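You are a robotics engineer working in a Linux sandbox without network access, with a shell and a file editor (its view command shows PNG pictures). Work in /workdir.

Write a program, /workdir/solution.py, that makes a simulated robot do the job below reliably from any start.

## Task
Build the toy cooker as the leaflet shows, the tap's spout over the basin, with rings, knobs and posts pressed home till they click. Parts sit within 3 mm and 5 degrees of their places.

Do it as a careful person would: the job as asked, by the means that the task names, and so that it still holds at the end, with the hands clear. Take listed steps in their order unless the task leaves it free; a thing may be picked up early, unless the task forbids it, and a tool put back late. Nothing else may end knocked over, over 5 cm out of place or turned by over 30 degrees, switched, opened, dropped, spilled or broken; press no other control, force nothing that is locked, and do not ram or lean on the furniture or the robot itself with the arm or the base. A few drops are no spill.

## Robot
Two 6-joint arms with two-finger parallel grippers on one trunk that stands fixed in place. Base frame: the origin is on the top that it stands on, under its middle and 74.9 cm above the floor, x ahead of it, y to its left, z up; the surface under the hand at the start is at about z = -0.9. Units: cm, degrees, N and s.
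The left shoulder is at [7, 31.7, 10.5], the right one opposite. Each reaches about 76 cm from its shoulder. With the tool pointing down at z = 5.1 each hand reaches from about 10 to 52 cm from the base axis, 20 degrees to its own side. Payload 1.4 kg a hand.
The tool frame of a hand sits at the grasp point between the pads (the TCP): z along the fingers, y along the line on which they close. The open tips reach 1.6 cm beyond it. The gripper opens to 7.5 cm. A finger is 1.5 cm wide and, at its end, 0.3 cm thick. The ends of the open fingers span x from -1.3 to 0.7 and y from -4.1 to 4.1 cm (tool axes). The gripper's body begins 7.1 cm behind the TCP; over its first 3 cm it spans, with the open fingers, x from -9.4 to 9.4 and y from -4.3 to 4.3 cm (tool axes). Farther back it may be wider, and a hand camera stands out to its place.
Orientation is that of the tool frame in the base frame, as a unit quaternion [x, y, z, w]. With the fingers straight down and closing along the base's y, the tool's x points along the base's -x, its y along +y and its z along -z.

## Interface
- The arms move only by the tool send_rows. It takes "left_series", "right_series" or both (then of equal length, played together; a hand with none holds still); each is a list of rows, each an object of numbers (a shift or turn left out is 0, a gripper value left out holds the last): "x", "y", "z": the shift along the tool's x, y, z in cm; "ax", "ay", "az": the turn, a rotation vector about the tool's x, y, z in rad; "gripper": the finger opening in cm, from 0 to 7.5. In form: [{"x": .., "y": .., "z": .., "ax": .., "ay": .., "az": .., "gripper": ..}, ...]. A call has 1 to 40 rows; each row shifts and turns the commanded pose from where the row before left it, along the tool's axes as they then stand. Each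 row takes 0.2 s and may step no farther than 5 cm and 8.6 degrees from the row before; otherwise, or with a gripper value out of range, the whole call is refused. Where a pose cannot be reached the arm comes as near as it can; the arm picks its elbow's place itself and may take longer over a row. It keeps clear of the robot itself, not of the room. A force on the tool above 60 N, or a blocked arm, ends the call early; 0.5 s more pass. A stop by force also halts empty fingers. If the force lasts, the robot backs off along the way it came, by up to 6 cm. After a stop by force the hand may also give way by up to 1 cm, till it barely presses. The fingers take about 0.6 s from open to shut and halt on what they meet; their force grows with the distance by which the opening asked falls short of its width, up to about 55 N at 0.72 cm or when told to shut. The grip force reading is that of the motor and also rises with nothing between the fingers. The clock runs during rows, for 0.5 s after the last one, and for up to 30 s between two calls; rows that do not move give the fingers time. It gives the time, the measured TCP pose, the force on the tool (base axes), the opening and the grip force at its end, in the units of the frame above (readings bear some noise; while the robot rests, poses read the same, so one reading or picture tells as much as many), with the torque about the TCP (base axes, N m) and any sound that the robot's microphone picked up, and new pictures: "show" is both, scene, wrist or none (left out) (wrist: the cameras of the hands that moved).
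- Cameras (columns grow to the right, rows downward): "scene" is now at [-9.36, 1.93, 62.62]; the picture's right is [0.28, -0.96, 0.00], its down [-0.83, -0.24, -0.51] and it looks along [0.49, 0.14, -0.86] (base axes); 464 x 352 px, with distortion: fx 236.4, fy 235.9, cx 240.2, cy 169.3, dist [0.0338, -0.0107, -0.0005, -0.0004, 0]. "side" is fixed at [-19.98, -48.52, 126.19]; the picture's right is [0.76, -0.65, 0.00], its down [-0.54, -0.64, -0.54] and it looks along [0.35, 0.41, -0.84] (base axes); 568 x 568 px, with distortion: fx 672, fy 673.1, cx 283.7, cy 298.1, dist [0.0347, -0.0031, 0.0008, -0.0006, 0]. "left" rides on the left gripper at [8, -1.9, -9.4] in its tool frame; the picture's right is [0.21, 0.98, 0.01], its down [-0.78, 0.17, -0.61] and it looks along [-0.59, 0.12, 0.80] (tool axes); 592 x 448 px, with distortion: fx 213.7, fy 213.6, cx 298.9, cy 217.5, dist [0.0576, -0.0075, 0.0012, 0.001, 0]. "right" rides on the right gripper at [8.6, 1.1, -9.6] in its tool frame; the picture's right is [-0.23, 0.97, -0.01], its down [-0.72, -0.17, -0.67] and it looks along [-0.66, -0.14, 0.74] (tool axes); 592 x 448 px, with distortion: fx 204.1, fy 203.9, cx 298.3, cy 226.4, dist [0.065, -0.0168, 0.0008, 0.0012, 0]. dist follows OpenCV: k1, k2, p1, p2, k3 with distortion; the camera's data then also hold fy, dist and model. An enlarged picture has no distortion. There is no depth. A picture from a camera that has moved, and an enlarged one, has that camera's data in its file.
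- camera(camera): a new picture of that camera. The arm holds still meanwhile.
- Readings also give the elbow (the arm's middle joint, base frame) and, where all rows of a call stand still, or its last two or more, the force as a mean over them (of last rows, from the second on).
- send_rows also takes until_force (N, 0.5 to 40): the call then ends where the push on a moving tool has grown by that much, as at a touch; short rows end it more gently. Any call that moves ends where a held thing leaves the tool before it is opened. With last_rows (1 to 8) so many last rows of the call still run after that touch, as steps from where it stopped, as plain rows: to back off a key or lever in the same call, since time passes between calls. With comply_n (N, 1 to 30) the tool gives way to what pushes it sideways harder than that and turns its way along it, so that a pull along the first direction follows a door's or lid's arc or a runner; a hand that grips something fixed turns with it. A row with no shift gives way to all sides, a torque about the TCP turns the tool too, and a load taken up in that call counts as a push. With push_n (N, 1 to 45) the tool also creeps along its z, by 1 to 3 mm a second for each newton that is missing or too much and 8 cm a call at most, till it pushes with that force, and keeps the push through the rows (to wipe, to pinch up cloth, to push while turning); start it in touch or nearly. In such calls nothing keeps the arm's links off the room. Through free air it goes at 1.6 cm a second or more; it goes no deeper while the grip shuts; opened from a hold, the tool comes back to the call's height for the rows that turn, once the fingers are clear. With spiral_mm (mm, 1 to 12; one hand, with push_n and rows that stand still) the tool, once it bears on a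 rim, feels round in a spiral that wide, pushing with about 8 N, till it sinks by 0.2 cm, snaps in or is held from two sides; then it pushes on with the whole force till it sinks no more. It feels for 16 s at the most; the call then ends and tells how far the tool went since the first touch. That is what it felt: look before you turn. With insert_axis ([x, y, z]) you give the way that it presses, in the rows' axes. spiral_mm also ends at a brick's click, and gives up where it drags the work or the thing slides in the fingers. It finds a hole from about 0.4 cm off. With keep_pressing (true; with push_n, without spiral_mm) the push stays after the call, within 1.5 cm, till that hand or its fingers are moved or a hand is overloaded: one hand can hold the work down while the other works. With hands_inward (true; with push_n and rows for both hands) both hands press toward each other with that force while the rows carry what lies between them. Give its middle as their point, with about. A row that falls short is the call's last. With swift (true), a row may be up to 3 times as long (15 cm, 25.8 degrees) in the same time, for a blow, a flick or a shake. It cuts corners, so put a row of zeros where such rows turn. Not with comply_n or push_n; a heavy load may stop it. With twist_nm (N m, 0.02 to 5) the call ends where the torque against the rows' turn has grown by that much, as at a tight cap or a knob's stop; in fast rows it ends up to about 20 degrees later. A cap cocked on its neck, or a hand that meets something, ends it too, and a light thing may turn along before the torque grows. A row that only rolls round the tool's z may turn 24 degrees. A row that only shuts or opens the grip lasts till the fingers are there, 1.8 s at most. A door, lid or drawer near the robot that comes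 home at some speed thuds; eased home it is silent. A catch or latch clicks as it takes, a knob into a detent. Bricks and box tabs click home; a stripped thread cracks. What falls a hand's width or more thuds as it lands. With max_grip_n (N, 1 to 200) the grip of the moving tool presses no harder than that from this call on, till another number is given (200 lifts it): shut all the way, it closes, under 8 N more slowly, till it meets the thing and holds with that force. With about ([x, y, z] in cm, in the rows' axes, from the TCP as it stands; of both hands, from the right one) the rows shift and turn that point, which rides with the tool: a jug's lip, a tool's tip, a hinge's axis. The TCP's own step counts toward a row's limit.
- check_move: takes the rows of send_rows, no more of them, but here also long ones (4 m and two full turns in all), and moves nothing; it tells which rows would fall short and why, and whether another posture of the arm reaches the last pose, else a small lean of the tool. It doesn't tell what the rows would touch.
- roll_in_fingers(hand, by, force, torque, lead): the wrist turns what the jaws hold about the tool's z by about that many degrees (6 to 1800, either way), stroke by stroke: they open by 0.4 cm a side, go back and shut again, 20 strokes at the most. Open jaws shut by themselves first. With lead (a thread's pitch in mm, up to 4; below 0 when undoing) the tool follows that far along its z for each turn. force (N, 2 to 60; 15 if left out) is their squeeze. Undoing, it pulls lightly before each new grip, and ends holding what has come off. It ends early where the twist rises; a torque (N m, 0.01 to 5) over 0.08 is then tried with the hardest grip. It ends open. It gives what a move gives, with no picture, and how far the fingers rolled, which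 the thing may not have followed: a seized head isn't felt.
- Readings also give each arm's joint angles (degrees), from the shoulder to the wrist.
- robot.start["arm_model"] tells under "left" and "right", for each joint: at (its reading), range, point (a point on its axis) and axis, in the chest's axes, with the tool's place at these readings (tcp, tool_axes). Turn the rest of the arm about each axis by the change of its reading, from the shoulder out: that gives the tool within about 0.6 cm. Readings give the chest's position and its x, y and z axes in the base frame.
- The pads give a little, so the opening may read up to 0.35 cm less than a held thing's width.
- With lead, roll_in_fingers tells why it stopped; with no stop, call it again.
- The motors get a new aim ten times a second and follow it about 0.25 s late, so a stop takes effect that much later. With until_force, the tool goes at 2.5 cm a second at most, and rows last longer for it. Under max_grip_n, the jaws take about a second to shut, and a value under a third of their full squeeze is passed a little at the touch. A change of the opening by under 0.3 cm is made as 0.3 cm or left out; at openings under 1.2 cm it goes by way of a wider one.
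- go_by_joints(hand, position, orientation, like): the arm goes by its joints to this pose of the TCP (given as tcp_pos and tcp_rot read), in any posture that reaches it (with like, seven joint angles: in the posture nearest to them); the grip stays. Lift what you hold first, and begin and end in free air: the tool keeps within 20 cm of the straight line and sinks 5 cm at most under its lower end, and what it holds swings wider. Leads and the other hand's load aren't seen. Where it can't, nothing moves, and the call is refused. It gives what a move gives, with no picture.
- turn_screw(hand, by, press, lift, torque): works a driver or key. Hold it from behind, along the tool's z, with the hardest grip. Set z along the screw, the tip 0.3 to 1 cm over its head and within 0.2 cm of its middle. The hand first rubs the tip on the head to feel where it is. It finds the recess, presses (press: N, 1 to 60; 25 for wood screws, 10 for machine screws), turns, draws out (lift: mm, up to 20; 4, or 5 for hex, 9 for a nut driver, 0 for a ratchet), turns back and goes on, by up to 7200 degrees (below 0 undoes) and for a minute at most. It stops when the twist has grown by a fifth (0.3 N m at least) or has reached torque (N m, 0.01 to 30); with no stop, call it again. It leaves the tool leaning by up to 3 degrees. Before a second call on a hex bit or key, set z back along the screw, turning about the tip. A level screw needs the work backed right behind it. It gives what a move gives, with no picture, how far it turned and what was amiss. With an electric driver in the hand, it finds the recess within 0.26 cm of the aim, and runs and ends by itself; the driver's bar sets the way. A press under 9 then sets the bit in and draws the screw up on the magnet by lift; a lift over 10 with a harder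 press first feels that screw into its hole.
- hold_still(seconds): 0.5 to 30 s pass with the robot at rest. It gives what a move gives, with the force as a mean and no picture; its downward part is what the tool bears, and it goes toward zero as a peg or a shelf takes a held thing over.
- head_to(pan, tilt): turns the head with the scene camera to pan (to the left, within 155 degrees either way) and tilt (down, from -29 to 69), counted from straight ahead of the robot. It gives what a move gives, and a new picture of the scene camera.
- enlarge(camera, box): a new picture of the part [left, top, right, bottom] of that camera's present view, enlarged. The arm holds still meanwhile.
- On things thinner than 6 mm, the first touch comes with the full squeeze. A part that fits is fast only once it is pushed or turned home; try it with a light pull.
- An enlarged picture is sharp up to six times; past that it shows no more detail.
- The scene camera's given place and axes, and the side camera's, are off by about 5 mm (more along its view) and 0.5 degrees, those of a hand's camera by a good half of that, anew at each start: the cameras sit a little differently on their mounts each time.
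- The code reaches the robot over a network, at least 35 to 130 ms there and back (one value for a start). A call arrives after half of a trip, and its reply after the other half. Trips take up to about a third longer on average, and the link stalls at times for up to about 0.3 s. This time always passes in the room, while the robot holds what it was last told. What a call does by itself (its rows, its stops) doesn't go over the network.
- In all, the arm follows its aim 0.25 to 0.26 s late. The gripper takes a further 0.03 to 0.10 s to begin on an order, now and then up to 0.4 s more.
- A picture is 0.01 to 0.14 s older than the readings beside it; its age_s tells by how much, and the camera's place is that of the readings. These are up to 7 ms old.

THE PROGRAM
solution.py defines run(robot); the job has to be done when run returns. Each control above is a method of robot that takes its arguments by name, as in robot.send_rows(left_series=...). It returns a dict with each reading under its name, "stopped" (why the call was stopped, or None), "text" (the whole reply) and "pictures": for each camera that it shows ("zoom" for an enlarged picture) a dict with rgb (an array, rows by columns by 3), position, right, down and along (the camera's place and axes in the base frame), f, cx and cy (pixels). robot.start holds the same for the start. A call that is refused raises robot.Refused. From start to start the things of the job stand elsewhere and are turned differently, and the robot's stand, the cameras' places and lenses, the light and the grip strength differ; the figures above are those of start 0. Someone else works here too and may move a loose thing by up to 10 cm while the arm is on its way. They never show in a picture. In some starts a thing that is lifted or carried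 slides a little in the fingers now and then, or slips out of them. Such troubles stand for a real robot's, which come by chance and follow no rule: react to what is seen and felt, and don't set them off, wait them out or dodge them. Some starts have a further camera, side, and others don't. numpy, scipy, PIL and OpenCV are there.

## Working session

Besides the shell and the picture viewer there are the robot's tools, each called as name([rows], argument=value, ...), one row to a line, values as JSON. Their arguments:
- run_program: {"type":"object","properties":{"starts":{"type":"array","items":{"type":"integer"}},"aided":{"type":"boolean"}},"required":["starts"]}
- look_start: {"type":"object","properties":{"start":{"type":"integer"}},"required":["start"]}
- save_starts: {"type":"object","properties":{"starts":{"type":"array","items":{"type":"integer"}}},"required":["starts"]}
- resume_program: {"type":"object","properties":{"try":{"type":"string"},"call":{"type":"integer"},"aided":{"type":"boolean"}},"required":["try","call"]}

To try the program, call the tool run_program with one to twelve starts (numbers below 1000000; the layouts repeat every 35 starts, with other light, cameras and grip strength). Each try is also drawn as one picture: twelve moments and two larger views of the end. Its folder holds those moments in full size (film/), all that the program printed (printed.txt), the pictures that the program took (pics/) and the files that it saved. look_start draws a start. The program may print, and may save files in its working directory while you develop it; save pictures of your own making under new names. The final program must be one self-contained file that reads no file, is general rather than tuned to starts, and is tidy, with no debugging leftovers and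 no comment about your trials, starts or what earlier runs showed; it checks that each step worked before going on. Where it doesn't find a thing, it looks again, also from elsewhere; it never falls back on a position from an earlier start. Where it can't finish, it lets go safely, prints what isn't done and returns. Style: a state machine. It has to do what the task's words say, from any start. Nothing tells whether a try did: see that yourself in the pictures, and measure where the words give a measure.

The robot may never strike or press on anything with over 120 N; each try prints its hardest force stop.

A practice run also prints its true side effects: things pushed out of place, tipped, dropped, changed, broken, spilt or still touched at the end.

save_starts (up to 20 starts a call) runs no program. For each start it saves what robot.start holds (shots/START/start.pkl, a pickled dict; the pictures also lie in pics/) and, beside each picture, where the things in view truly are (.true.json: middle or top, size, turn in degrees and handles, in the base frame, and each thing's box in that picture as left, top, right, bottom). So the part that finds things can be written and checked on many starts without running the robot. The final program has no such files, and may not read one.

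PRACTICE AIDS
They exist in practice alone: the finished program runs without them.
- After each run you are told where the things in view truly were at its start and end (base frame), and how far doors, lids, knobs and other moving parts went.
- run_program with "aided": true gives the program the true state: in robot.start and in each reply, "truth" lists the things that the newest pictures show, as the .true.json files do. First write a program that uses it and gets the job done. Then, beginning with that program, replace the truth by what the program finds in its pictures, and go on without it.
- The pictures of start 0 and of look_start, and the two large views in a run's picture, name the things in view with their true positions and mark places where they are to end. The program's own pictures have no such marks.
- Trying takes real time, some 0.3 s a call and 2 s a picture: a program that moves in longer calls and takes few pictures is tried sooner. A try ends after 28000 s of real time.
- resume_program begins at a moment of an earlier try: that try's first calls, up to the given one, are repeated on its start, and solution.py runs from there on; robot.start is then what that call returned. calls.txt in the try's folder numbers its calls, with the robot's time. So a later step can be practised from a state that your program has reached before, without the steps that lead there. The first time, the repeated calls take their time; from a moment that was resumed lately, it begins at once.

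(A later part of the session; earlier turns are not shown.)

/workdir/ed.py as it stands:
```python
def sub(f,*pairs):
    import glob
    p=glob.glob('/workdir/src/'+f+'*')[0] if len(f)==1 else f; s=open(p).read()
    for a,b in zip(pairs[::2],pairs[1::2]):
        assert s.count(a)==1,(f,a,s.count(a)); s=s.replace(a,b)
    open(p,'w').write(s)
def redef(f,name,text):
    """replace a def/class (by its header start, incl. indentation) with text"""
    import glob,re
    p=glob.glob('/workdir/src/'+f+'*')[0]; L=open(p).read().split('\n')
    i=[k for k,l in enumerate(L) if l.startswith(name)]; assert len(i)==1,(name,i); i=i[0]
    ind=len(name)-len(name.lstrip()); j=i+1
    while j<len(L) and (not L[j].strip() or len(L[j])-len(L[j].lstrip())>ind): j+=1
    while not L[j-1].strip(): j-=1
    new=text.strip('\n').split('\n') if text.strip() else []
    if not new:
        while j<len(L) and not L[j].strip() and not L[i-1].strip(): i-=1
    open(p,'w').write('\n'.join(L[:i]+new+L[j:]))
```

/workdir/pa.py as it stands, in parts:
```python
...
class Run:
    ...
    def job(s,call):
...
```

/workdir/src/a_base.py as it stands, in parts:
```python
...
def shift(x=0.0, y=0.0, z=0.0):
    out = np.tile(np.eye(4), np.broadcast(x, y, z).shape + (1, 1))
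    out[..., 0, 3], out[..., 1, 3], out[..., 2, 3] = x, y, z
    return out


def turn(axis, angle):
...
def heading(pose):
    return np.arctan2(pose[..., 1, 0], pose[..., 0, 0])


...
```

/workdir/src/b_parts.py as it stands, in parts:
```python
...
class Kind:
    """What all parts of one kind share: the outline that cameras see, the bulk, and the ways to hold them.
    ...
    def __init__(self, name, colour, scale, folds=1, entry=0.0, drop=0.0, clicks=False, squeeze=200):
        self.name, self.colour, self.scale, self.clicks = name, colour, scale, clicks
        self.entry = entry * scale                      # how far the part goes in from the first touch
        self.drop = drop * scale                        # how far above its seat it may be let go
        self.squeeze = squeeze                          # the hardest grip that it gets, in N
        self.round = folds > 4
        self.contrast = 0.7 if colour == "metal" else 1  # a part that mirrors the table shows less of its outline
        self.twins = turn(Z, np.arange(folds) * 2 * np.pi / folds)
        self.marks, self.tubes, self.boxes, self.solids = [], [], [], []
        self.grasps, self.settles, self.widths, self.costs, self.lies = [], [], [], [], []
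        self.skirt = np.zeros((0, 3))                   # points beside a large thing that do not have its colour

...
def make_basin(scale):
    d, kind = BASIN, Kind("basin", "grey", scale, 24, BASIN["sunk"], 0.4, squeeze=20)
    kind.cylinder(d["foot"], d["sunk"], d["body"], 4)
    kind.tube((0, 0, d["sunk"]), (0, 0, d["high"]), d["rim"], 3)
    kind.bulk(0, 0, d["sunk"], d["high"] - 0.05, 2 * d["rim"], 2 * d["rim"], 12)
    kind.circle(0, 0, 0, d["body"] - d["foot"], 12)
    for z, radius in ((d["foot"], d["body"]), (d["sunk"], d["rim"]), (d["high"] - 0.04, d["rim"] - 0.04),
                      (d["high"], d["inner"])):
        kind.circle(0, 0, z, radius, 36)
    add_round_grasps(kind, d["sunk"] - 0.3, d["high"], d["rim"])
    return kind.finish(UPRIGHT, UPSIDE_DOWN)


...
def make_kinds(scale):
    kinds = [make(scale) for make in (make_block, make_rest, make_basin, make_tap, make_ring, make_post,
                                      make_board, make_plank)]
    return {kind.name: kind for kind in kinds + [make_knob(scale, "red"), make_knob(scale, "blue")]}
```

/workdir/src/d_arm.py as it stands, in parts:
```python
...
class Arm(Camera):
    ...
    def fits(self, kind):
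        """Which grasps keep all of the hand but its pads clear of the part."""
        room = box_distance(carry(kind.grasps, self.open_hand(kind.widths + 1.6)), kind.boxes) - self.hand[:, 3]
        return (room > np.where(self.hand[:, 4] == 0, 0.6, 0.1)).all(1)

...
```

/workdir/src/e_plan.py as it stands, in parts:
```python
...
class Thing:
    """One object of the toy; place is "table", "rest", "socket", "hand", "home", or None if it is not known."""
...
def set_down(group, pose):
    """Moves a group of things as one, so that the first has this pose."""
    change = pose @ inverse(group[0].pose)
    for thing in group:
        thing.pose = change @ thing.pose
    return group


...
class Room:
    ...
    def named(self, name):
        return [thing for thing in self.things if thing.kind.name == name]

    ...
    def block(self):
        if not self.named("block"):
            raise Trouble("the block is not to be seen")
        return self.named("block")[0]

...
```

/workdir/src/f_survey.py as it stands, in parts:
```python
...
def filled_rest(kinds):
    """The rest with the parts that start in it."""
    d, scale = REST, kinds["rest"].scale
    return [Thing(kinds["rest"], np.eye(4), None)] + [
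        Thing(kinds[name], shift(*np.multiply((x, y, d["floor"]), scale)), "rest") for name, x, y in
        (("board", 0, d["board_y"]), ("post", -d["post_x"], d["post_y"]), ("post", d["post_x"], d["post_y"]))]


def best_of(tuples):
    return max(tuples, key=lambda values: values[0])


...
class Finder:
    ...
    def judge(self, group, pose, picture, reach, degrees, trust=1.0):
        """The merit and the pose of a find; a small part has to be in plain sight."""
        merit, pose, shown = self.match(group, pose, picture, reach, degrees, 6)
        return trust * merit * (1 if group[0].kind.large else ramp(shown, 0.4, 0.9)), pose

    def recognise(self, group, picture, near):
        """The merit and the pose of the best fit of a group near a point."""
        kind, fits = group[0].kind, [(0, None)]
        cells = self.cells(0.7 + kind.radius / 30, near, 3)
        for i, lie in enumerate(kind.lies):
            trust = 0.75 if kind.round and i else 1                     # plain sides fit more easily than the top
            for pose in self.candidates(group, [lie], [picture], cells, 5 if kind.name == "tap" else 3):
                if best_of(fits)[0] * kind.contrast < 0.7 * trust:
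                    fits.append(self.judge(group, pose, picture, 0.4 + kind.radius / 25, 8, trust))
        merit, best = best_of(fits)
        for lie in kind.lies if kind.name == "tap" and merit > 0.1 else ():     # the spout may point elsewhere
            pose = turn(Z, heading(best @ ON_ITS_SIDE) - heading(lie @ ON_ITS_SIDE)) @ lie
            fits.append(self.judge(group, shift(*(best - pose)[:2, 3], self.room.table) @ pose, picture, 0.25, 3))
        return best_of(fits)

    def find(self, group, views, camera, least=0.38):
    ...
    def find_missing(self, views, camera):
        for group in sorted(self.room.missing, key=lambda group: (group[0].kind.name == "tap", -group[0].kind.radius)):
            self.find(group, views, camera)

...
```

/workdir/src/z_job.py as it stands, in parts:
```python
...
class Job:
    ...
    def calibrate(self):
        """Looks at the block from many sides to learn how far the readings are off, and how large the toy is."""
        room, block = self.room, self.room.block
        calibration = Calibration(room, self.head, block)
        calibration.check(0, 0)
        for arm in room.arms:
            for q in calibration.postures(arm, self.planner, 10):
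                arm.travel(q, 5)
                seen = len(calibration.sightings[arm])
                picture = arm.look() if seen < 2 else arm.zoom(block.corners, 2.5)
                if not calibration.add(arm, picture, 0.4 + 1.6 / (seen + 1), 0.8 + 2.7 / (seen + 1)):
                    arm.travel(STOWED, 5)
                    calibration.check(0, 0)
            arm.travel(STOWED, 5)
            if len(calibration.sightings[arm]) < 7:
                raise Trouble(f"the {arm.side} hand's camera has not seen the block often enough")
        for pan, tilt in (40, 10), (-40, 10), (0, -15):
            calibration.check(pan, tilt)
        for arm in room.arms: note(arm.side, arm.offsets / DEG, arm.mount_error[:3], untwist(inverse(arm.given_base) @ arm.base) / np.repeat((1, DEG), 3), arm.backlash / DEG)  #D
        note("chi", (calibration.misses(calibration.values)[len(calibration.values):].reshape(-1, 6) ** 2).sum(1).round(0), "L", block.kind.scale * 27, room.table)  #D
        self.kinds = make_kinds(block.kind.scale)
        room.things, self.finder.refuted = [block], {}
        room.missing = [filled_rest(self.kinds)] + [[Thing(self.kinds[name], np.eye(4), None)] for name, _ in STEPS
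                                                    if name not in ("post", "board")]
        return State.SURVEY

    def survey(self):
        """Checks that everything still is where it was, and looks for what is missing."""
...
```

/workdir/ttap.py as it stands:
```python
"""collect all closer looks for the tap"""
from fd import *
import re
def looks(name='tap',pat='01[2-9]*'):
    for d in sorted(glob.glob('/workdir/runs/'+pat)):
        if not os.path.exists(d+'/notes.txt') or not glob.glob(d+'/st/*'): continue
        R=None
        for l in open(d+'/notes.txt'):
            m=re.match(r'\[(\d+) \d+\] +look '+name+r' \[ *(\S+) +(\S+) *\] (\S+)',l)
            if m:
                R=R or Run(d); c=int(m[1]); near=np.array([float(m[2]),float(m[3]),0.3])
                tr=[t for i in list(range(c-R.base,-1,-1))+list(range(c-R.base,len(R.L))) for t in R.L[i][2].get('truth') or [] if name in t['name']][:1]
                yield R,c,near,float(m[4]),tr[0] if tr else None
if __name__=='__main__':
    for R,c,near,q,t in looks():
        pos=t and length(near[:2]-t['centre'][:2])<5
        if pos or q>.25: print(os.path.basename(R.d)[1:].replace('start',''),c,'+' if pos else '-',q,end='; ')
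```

View /workdir/v/a.png

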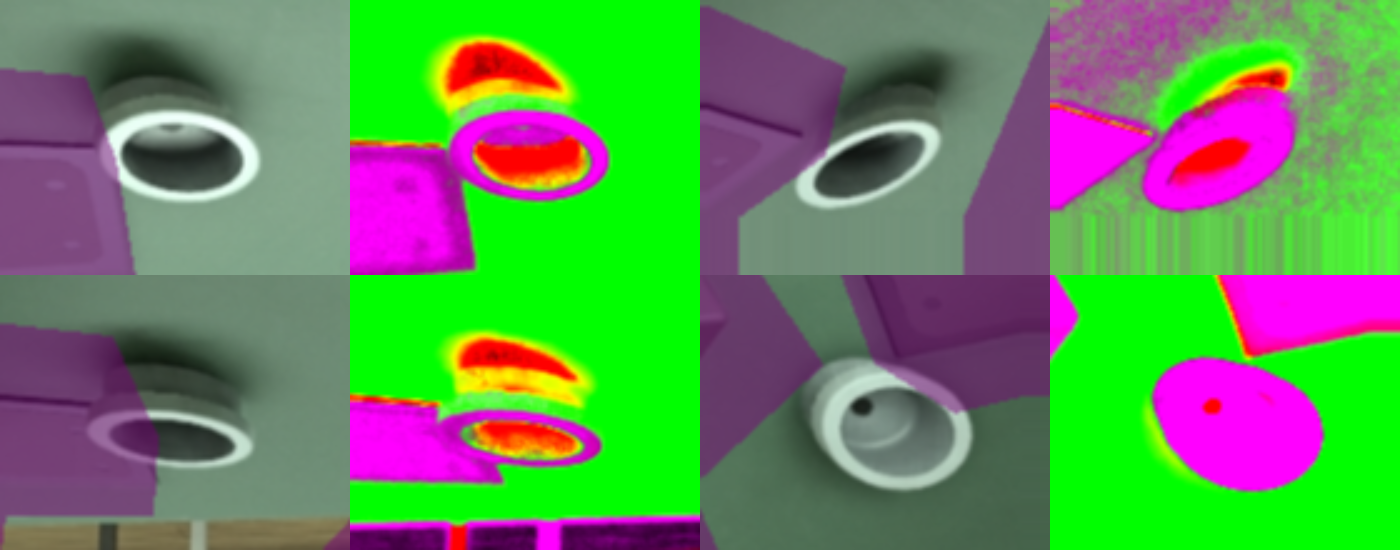

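```bash
cd /workdir && python3 - <<'E'
from ed import *
sub('b','Kind("basin", "grey"','Kind("basin", "metal"',
'''self.contrast = 0.7 if colour == "metal" else 1  # a part that mirrors the table shows less of its outline''',
'''self.contrast = 0.7 if name == "tap" else 1     # it mirrors the table, and so shows less of its outline''')
sub('f','''        for lie in kind.lies if kind.name == "tap" and merit > 0.1 else ():     # the spout may point elsewhere
            pose = turn(Z, heading(best @ ON_ITS_SIDE) - heading(lie @ ON_ITS_SIDE)) @ lie
            fits.append(self.judge(group, shift(*(best - pose)[:2, 3], self.room.table) @ pose, picture, 0.25, 3))
        return best_of(fits)
''','''        if merit > 0.1:
            fits += [self.judge(group, pose, picture, 0.25, 3) for pose in self.lookalikes(kind, best)]
        return best_of(fits)

    def lookalikes(self, kind, pose):
        """The poses that are easily taken for this one: the rest turned about its posts, the tap about its column."""
        if kind.name == "rest":
            return [pose @ shift(y=2 * REST["post_y"] * kind.scale) @ turn(Z, np.pi)]
        rolled = [turn(Z, heading(pose @ ON_ITS_SIDE) - heading(lie @ ON_ITS_SIDE)) @ lie for lie in kind.lies]
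        return [shift(*(pose - other)[:2, 3], self.room.table) @ other for other in rolled if kind.name == "tap"]
''','''        for group in sorted(self.room.missing, key=lambda group: (group[0].kind.name == "tap", -group[0].kind.radius)):
''','''        """Large things go first and metal ones last, so that what is found cannot be taken for the others."""
        for group in sorted(self.room.missing, key=lambda g: (g[0].kind.colour == "metal", -g[0].kind.radius)):
''')
sub('z','''        self.kinds = make_kinds(block.kind.scale)
        room.things, self.finder.refuted = [block], {}
        room.missing = [filled_rest(self.kinds)] + [[Thing(self.kinds[name], np.eye(4), None)] for name, _ in STEPS
                                                    if name not in ("post", "board")]
''','''        self.kinds = make_kinds(block.kind.scale)
        room.missing = [filled_rest(self.kinds)] + [[Thing(self.kinds[name], np.eye(4), None)] for name, _ in STEPS
                                                    if name not in ("post", "board")]
        for rest in room.named("rest"):
            set_down(room.missing[0], shift(z=room.table - rest.pose[2, 3]) @ rest.pose)[0].place = "table"
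        room.things, self.finder.refuted = [block], {}
''')
E
cat ttap2.py | head -30
```

```text
from ttap import *
out=[]
data=[x for x in looks() if (x[4] and length(x[2][:2]-x[4]['centre'][:2])<5) or x[3]>.25]
data=[x for i,x in enumerate(data) if not ('016_start65' in x[0].d and i%3)]
data=[x for i,x in enumerate(data) if not (data[i-1][0].d==x[0].d and data[i-1][1]==x[1]-1)]
for R,c,near,q,t in data[int(sys.argv[1])::2]:
    job=R.job(c); room=job.room
    nxt=[int(os.path.basename(x)[:4]) for x in R.snaps if int(os.path.basename(x)[:4])>=c]
    pic=R.pic(c,job)
    if nxt: room.things=[x for x in R.job(nxt[0]).room.things if x.kind.name!='tap']
    th=Thing(job.kinds['tap'],np.eye(4)); m,pose=job.finder.recognise([th],pic,near)
    print(R.d[-10:].replace('start',''),c,'%.2f'%m,'' if pose is None or not t else 'e%.1f %s'%(length(Thing(th.kind,pose).middle[:2]-t['centre'][:2]),'' if abs(pose[2,0])>.9 else 'L'),end='; ',flush=True)
    if pose is None: continue
    out.append((R.d,c,near,q,t,m,pose,nxt[0] if nxt else c))
pickle.dump(out,open('/workdir/tmp/tap%s.pkl'%sys.argv[1],'wb'))
```

```bash
cd /workdir && grep -H "TROUBLE" runs/01[2-8]*/notes.txt | sed 's/runs.//; s/.notes.txt//; s/start//' | awk '{r=$1; sub(/:.*/,"",r); $1=$2=$3=""; k=r substr($0,1,70); if(!(k in n)) o[++i]=k; n[k]++} END{for(j=1;j<=i;j++) print n[o[j]], o[j]}' | cut -c1-100; ./nt 018_start51 | grep -B3 -A12 "left the tool" | head -40
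```

```text
1 012_12   the tap does not go in
1 014_12   the left arm was stopped: stopped in row 8 (left hand): the arm was
1 014_27   the right arm was stopped: stopped in row 11 (right hand): the arm 
1 015_4   stopped in row 4 (left hand): the held thing left the tool; the com
2 015_5   the tap does not go in
6 015_5   the tap is out of reach
1 016_35   the fingers did not get hold of the tap
1 016_35   the block is not where it was
8 016_35   the post is not to be found
3 016_36   the fingers do not get down to the ring
1 016_36   the red knob does not go in
1 016_36   the board is not where it was
1 016_36   the board is out of reach
6 016_36   the board is not to be found
8 016_37   the tap is out of reach
3 016_41   no free way for the right arm
1 016_41   stopped in row 8 (right hand): the held thing left the tool; the co
7 016_41   the board is not to be found
1 016_42   the fingers do not get down to the tap
2 016_42   the fingers did not get hold of the tap
3 016_42   the board is not where it was
2 016_42   the board is out of reach
3 016_42   the board is not to be found
2 016_43   the left hand's camera cannot be brought to see the block
1 016_43   the ring is not where it was
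3 016_61   the right hand's camera cannot be brought to see the block
8 016_61   the tap is not where it was
6 016_65   the tap is not where it was
2 016_65   the tap is out of reach
1 018_38   the tap has moved
1 018_38   the board is not seen where it should be
7 018_38   the board is out of reach
8 018_39   the tap is out of reach
7 018_40   the basin is not to be found
1 018_40   the tap does not sit right
1 018_40   the tap does not go in
1 018_40   the basin does not sit right
1 018_40   stopped in row 33 (right hand): the held thing left the tool; the c
1 018_40   the tap is not seen where it should be
1 018_44   the plank is not seen where it should be
1 018_44   the plank is not where it was
5 018_44   the plank is not to be found
1 018_44   the plank is out of reach
1 018_45   the blue knob is not where it was
8 018_46   the tap is out of reach
8 018_49   the tap is out of reach
3 018_50   the tap is not where it was
5 018_50   the tap is out of reach
1 018_51   stopped in row 4 (left hand): the held thing left the tool; the com
8 018_51   the post sticks in the rest
[180 55] confirm rest 0.49
[181 55] review basin 0.63 0.00
[181 57] CHOSE tap 10.6 left 49 table tilt 65
[192 58] STOPPED stopped in row 4 (left hand): the held thing left the tool; the commanded pose is now the measured one
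[192 58] TROUBLE stopped in row 4 (left hand): the held thing left the tool; the commanded pose is now the measured one
[202 58] confirm ring 0.76
[203 58] confirm ring 0.73
[204 58] confirm red knob 0.65
[205 58] confirm blue knob 0.58
[206 59] confirm rest 0.51
[210 63] FOUND tap [59.7 31.56] 0.58 [-1. 0. -0.05]
[211 63] review basin 0.70 0.63
[211 65] CHOSE tap 13.0 left 50 table tilt 57
[240 66] confirm ring 0.75
[241 66] confirm ring 0.72
[242 66] confirm red knob 0.64
[243 67] confirm rest 0.51
```

```bash
cd /workdir && ./nt 018_start51 181 193; ./py <<'E'
from fd import *
for d,name in (('018_start51','toy tap'),('015_start4',None),('016_start41',None),('018_start40',None)):
    R=Run(d); c=[i for i,e in enumerate(R.L) if 'left the tool' in str(e[2].get('stopped'))][0]; job=R.job(c); side=job.move.arm.side
    print(d,c,job.state.name,job.thing.kind.name,job.move.grasp)
    for i in range(c-4,c+3):
        r=R.L[i][2]; T=[t for t in r.get('truth') or [] if job.thing.kind.name.split()[-1] in t['name']]
        print('  ',i,R.L[i][0],'%.1f'%r['time'],r[side+'_tcp_pos'],r[side+'_grip_width'],r[side+'_finger_force'],r[side+'_contact_force'],[(t['centre'],t['yaw'],t.get('tilt')) for t in T][:1])
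E
```

```text
[181 55] review basin 0.63 0.00
[181 57] CHOSE tap 10.6 left 49 table tilt 65
[184 58] locate tap q 0.72 c 0.93 [0.03 0.03 -0.07 0. 0. 0.67] ['0.72']
[188 58] locate tap q 0.74 c 0.77 [-0. -0.08 0.03 -0. -0. -0.03] ['0.74']
[189 58] at grasp [0. -0.06 -0.01 0.13 -0.13 -0.05]
[190 58] width 4.29 4.42 [0.04 -0.08 0.08 0.08 0. -0.45]
[192 58] STOPPED stopped in row 4 (left hand): the held thing left the tool; the commanded pose is now the measured one
[192 58] TROUBLE stopped in row 4 (left hand): the held thing left the tool; the commanded pose is now the measured one
018_start51 192 RECOVER tap 49Traceback (most recent call last):
  File "<stdin>", line 7, in <module>
KeyError: 'time'
```

```bash
cd /workdir && ./py <<'E'
from fd import *
for d,name in (('018_start51','toy tap'),('015_start4',None),('016_start41',None),('018_start40',None)):
    R=Run(d); c=[i for i,e in enumerate(R.L) if 'left the tool' in str(e[2].get('stopped'))][0]; job=R.job(c-1); side=job.move.arm.side
    print(d,c,job.state.name,job.thing.kind.name,job.move.grasp)
    for i in range(c-3,c+2):
        r=R.L[i][2]; T=[t for t in r.get('truth') or [] if job.thing.kind.name.split()[-1] in t['name']]
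        print('  ',i,R.L[i][0],r['text'][:12].split('\n')[0],r.get(side+'_tcp_pos'),r.get(side+'_grip_width'),r.get(side+'_finger_force'),r.get('heard'),[(t['centre'],t['yaw'],t.get('tilt')) for t in T][:1])
E
```

```text
018_start51 192 TAKE tap 49
   189 send_rows time: 338.5 [58.03, 29.24, 2.08] 6.75 0.1 None [([58.8, 28.2, 0.6], -49.0, 93)]
   190 send_rows time: 340.4 [58.02, 29.22, 1.98] 4.29 51.8 None [([58.8, 28.2, 0.6], -45.0, 93)]
   191 send_rows time: 342.4 [57.89, 29.12, 3.23] 4.29 51.9 None [([58.6, 28.1, 1.8], -55.0, 92)]
   192 send_rows time: 344.5 [58.07, 29.29, 5.49] 0.0 40.0 None [([60.1, 31.2, 0.6], -35.0, 93)]
   193 send_rows time: 345.5 [58.06, 29.3, 5.48] 0.0 40.4 None [([60.1, 31.2, 0.6], -35.0, 93)]
015_start4 134 ARRANGE ring 0
   131 enlarge 1.53 times;  None None None None [([41.4, -12.0, 0.5], -44.0, 0)]
   132 send_rows time: 279.7 [26.84, -30.48, 61.29] 6.48 0.1 None [([41.4, -12.0, 0.5], -44.0, 0)]
   133 enlarge 1.57 times;  None None None None [([41.4, -12.0, 0.5], -44.0, 0)]
   134 send_rows time: 282.1 [26.85, -30.45, 61.29] 6.48 0.1 None [([41.4, -12.0, 0.5], -44.0, 0)]
   135 send_rows time: 283.3 [26.85, -30.45, 61.29] 6.48 0.0 None [([41.4, -12.0, 0.5], -44.0, 0)]
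016_start41 793 PRESS board 142
   790 enlarge 2.05 times;  None None None None [([34.4, -6.5, 12.9], 78.0, 1)]
   791 enlarge 4.60 times;  None None None None [([34.4, -6.5, 12.9], 78.0, 1)]
   792 send_rows time: 1229.2 [32.8, -12.24, 20.37] 0.54 55.3 None [([34.4, -6.5, 12.9], 78.0, 1)]
   793 send_rows time: 1231.9 [34.62, -6.93, 22.55] 0.0 42.4 None [([34.4, -6.5, 12.9], 78.0, 1)]
   794 send_rows time: 1232.9 [34.69, -7.03, 22.56] 0.0 42.5 None [([34.4, -6.5, 12.9], 78.0, 1)]
018_start40 1296 PLACE basin 7
   1293 enlarge 3.12 times;  None None None None [([19.7, -13.1, 8.5], 142.0, 22)]
   1294 enlarge 5.33 times;  None None None None [([19.7, -13.1, 8.5], 142.0, 22)]
   1295 enlarge 4.00 times;  None None None None [([19.7, -13.1, 8.5], 142.0, 22)]
   1296 send_rows time: 1900.8 [21.29, -11.28, 7.61] 2.01 0.1 None [([17.9, -15.4, 7.1], 140.0, 3)]
   1297 send_rows time: 1901.8 [21.24, -11.33, 7.64] 0.0 9.1 None [([17.6, -15.7, 7.0], 143.0, 0)]
```

```bash
cd /workdir && ls && wc -l src/*
```

```text
an4.py
an4b.py
an4c.py
build.py
cal1.pkl
cal2.pkl
cal4.pkl
calib1.py
calib2.py
calib3.py
calib4.py
calib5.py
col.py
dev.py
e1.py
e2.py
e3.py
ed.py
exp1.py
exp2.py
exp3.py
exp4.py
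exp5.py
fd.py
io_.py
kin.py
lib.py
lint.py
mc
mm
mont.py
nt
pa.py
pics
py
reach.py
rp.py
runs
shots
solution.py
src
src_014
src_015
src_016
src_018
start0
stiff.py
t1.py
t2.py
t3.py
t4.py
t5.py
tdiag.py
tdiag2.py
tf.py
tj.py
tleaf.py
tmp
tmv.py
tplan.py
tq.py
tq2.py
tr.py
treg.py
tself.py
tsnd.py
tsurv0.py
ttap.py
ttap2.py
ttap3.py
ttapplan.py
v
vis0.py
x1.py
x2.py
x3.py
x4.py
xl.py
   204 src/a_base.py
   323 src/b_parts.py
   310 src/c_vision.py
   323 src/d_arm.py
   470 src/e_plan.py
   301 src/f_survey.py
   292 src/g_hands.py
   291 src/z_job.py
  2514 total
```

```bash
cd /workdir && cat src/z_job.py
```

```text
# ---------------------------------------------------------------- the job

State = Enum("State", "PARK ORIENT CALIBRATE SURVEY EXPLORE REVIEW ARRANGE CHOOSE NUDGE TAKE PLACE CHECK PRESS "
                      "RECOVER GIVE_UP DONE")


class Job:
    """The state machine: each state is a method that does its work and returns the next state."""
    PATIENCE = 8                                        # troubles in one step before the job is given up

    def __init__(self, robot):
        self.robot, self.room = robot, Room()
        self.room.arms = [Arm(robot, self.room, side) for side in ARM_BASES]
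        self.head = Head(robot, self.room)
        self.finder, self.planner = Finder(self.room), Planner(self.room)
        self.handling = Handling(self.room, self.head, self.planner)
        self.kinds, self.views, self.troubles, self.searches = {}, [], 0, 0
        self.done = {}                                  # the part that each finished step has put in
        self.stand, self.slides = None, 0               # where the block is to be slid, and how often it has been
        self.step, self.thing, self.move, self.on_block, self.presses = None, None, None, None, 0
        self.state = State.PARK

    @property
    def steps(self):
        return [step for step in STEPS if step not in self.done]

    def run(self):
        while self.state is not State.DONE:
            snapshot(self)  #D
            try:
                self.state = getattr(self, self.state.name.lower())()
            except (Trouble, self.robot.Refused) as trouble:
                note("TROUBLE", trouble)  #D
                print(f"{self.state.name.lower()}: {str(trouble)[:100]}")
                self.troubles += 1
                if self.state in (State.TAKE, State.PLACE, State.CHECK):
                    self.thing.shunned[self.move.arm, self.move.grasp] += 1
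                self.state = State.RECOVER if self.troubles < self.PATIENCE else State.GIVE_UP

    def stow(self, but=None):
        """Folds the empty arms out of the way; one that holds a part waits over where it took it."""
        for arm in self.room.arms:
            if arm is not but and not arm.stowed:
                if arm.load:
                    arm.hover(shift(z=4) @ arm.load.origin.pose @ inverse(arm.grip))
                else:
                    arm.rise(3)
                    arm.travel(STOWED)
                    arm.resync()

    # -- getting to know the place

    def park(self):
        """Lifts both hands clear of whatever they start next to, and folds the arms out of the head's view."""
        for arm in self.room.arms:
            arm.rise(12)
            for q in np.r_[arm.aim[0], STOWED[1:3], arm.aim[3:]], STOWED:
                arm.swing(np.linspace(arm.aim, q, 60))
            arm.resync()
        return State.ORIENT

    def orient(self):
        """Finds the table and the large things, well enough to move about."""
        room, finder = self.room, self.finder
        self.stow()
        views = self.head.look_round()
        finder.map_table(views)
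        room.things = []
        for make in (make_block, make_leaflet):
            finder.find_sized(make, views, self.head)
        room.missing = [filled_rest(make_kinds(room.block.kind.scale))]
        finder.find_missing(views, self.head)
        finder.map_clutter(views)
        return State.CALIBRATE

    def calibrate(self):
        """Looks at the block from many sides to learn how far the readings are off, and how large the toy is."""
        room, block = self.room, self.room.block
        calibration = Calibration(room, self.head, block)
        calibration.check(0, 0)
        for arm in room.arms:
            for q in calibration.postures(arm, self.planner, 10):
                arm.travel(q, 5)
                seen = len(calibration.sightings[arm])
                picture = arm.look() if seen < 2 else arm.zoom(block.corners, 2.5)
                if not calibration.add(arm, picture, 0.4 + 1.6 / (seen + 1), 0.8 + 2.7 / (seen + 1)):
                    arm.travel(STOWED, 5)
                    calibration.check(0, 0)
            arm.travel(STOWED, 5)
            if len(calibration.sightings[arm]) < 7:
                raise Trouble(f"the {arm.side} hand's camera has not seen the block often enough")
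        for pan, tilt in (40, 10), (-40, 10), (0, -15):
            calibration.check(pan, tilt)
        for arm in room.arms: note(arm.side, arm.offsets / DEG, arm.mount_error[:3], untwist(inverse(arm.given_base) @ arm.base) / np.repeat((1, DEG), 3), arm.backlash / DEG)  #D
        note("chi", (calibration.misses(calibration.values)[len(calibration.values):].reshape(-1, 6) ** 2).sum(1).round(0), "L", block.kind.scale * 27, room.table)  #D
        self.kinds = make_kinds(block.kind.scale)
        room.missing = [filled_rest(self.kinds)] + [[Thing(self.kinds[name], np.eye(4), None)] for name, _ in STEPS
                                                    if name not in ("post", "board")]
        for rest in room.named("rest"):
            set_down(room.missing[0], shift(z=room.table - rest.pose[2, 3]) @ rest.pose)[0].place = "table"
        room.things, self.finder.refuted = [block], {}
        return State.SURVEY

    def survey(self):
        """Checks that everything still is where it was, and looks for what is missing."""
        room, finder = self.room, self.finder
        self.stow()
        self.views = self.head.look_round([5])
        for thing in room.at("table"):
            if thing.kind.name in self.kinds and not finder.confirm(room.group(thing), self.views[0], self.head):
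                room.lose(room.group(thing))
        if room.missing:
            self.views += self.head.look_round([50, -50])
            if not room.named("leaflet"):
                finder.map_table(self.views)
                finder.find_sized(make_leaflet, self.views, self.head)
            finder.find_missing(self.views, self.head)
            finder.map_clutter(self.views)
        if not room.missing:
            self.searches = 0
        wanted = ["block"] + [name for name, _ in self.steps[:1]]
        urgent = any(thing.kind.name in wanted for group in room.missing for thing in group)
        return State.EXPLORE if room.missing and self.searches < (3 if urgent else 1) else State.REVIEW

    def explore(self):
        """Looks for what is still missing with the hands' cameras, first where the head cannot see."""
        room, finder, lookouts = self.room, self.finder, []
        self.searches += 1
        cells = finder.cells(3.5) + (0, 0, 0.5)
        unseen = np.where(room.concealed(cells, self.views[0].pose[None, :3, 3])
                          | self.views[0].behind_robot(carry(inverse(self.views[0].pose), cells)), 1, 0.05)
        for arm in room.arms:
            if not arm.load:
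                postures, _, seen = self.planner.lookouts(arm, cells, 42, 1500)
                lookouts += [(arm, q, row) for q, row in zip(postures, seen)]
        for _ in range(12):
            if room.missing and lookouts:
                arm, q, seen = max(lookouts, key=lambda lookout: unseen @ lookout[2])
                unseen[seen] *= 0.03
                self.stow(but=arm)
                arm.travel(q, 5)
                finder.find_missing([arm.look()], arm)
        self.stow()
        finder.map_clutter(self.views)
        finder.refuted = {}
        return State.REVIEW

    def review(self):
        """Looks whether the parts that no click holds are still in place; a doubtful one is checked from close by."""
        room, steps = self.room, {part: step for step, part in self.done.items() if not part.clicked}
        if not steps or room.at("socket", "hand"):
            return State.ARRANGE
        picture = self.head.zoom(np.vstack([thing.corners for thing in room.group(room.block)]), 1)
        for part, showing in self.finder.showing(list(steps)[::-1], picture).items():
            note("  review", part.kind.name, "%.2f %.2f" % (showing, part.showing))  #D
            if showing < 0.62 * part.showing:
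                arm = min(room.arms, key=lambda arm: abs(length(arm.base[:3, 3] - part.middle) - 40))
                self.handling.bring_camera(arm, part.corners + (0, 0, 2.5))
                self.step, self.thing, self.move, self.presses = steps[part], part, Move(arm, 0, None, None), 0
                self.on_block = shift(*np.multiply(self.step[1], part.kind.scale))
                del self.done[self.step]
                return State.CHECK
            part.showing = max(showing, part.showing)
        return State.ARRANGE

    def arrange(self):
        """Slides the bare block to where the arms can build on it, once the small parts are out of its way."""
        room, block = self.room, self.room.block
        if room.at("home", "socket", "hand") or self.slides >= 3:
            return State.CHOOSE
        if self.stand is None:
            self.stand = self.planner.better_stand(block, self.steps)
        if self.stand is None:
            return State.CHOOSE
        cost, arm, grasp, aside = self.planner.drag(block, self.stand)
        note("STAND", (self.stand - block.pose)[:2, 3], "%.0f" % np.degrees(heading(inverse(block.pose) @ self.stand)), cost, grasp, [t.kind.name for t in aside])  #D
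        if aside:
            self.thing = aside[0]
            way = [Thing(block.kind, pose) for pose in blend(block.pose, self.stand, np.linspace(0, 1, 5))]
            cost, self.move = self.planner.way_aside(self.thing, way)
            if np.isfinite(cost):
                return State.TAKE
        stand, self.stand, self.slides = self.stand, None, self.slides + 1
        if np.isfinite(cost):
            self.stow(but=arm)
            self.handling.slide_block(arm, grasp, stand)
        return State.SURVEY

    # -- one step of the leaflet

    def choose(self):
        """Picks the part, the arm and the grasp for the next step."""
        if not self.steps:
            self.stow()
            print("The cooker is built.")
            return State.DONE
        room, self.step, name = self.room, self.steps[0], self.steps[0][0]
        loose, goals = self.planner.open_step(self.steps)
        for thing in room.at("hand"):
            move = thing in loose and self.planner.route(thing, goals[0])[1]
            if not move or (thing.origin.place == "table" and self.troubles % 2 == 0):
                move = self.planner.way_aside(thing, [])[1]
            self.move = move or self.move._replace(target=thing.origin)
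            self.on_block = inverse(room.block.pose) @ self.move.target.pose
            return State.PLACE
        if not loose:
            raise Trouble(f"the {name} is not to be found")
        started = [thing for thing in loose if thing.place == "socket"]
        self.thing, (cost, self.move) = allot(started or loose, goals, self.planner.route)
        if not self.move:
            return State.NUDGE
        note("CHOSE", name, "%.1f" % cost, self.move.arm.side, self.move.grasp, self.move.target.place, "tilt %.0f" % np.degrees(np.arccos(-self.thing.kind.grasps[self.move.grasp][2, 2])))  #D
        self.on_block = inverse(room.block.pose) @ self.move.target.pose
        return State.TAKE

    def nudge(self):
        """Pushes a part that no grasp will do for to another place; failing that, looks for it anew."""
        push = self.thing.place == "table" and self.planner.nudging(self.thing)
        if push:
            self.handling.nudge(self.thing, *push)
        elif self.thing.place == "table":
            self.room.lose([self.thing])
        raise Trouble(f"the {self.thing.kind.name} lay out of reach")

    def take(self):
        self.stow(but=self.move.arm)
        self.handling.take(self.thing, self.move)
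        return State.PLACE

    def place(self):
        arm, spot = self.move.arm, self.move.target
        if spot.place in ("table", "rest"):
            self.handling.put_down(arm, spot.pose, spot.place)
        else:
            self.handling.insert(arm, self.on_block)
        self.presses = 0
        return State.CHECK if spot.place == "home" else State.SURVEY

    def check(self):
        """Measures how the part sits, and decides whether it needs pressing or has to be put in anew."""
        thing = self.thing
        thing.place, thing.showing = "socket", 0
        if thing.clicked:
            thing.place, self.done[self.step] = "home", thing
        aside, height, angle = self.handling.measure(self.move.arm, thing, self.on_block)
        note("SEATED", thing.kind.name, "%.2f %.2f %.1f" % (aside, height, angle / DEG), thing.clicked)  #D
        seated = aside < 0.28 and height < 0.22 and angle < 4.5 * DEG
        if thing.clicked or (seated and (self.presses == 2 or not thing.kind.clicks)):
            thing.place, self.done[self.step], self.troubles = "home", thing, 0
            thing.pose = self.handling.seat_for(thing.kind, self.on_block)
            return State.SURVEY
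        if aside < 0.5 and angle < 20 * DEG and self.presses < 2:
            return State.PRESS
        raise Trouble(f"the {thing.kind.name} does not sit right")

    def press(self):
        self.presses += 1
        push = self.planner.pressing(self.thing, self.move.arm)
        if push:
            self.move = self.move._replace(arm=push[0])
            self.stow(but=self.move.arm)
            self.handling.press(self.thing, *push)
        return State.CHECK

    # -- when something has gone wrong

    def recover(self):
        for arm in self.room.arms:
            if not arm.stowed:
                self.handling.withdraw(arm)
        self.finder.refuted = {}
        return State.SURVEY if self.kinds else State.ORIENT

    def give_up(self):
        try:
            for arm in self.room.arms:
                if arm.load:
                    self.handling.withdraw(arm)
                if arm.load:
                    self.handling.put_down(arm, *arm.load.origin[:2])
            self.stow()
        except (Trouble, self.robot.Refused) as trouble:
            print(f"The hands could not be cleared: {trouble}")
        print("Not put in:", ", ".join(name for name, _ in self.steps))
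        return State.DONE


def run(robot):
    Job(robot).run()
```

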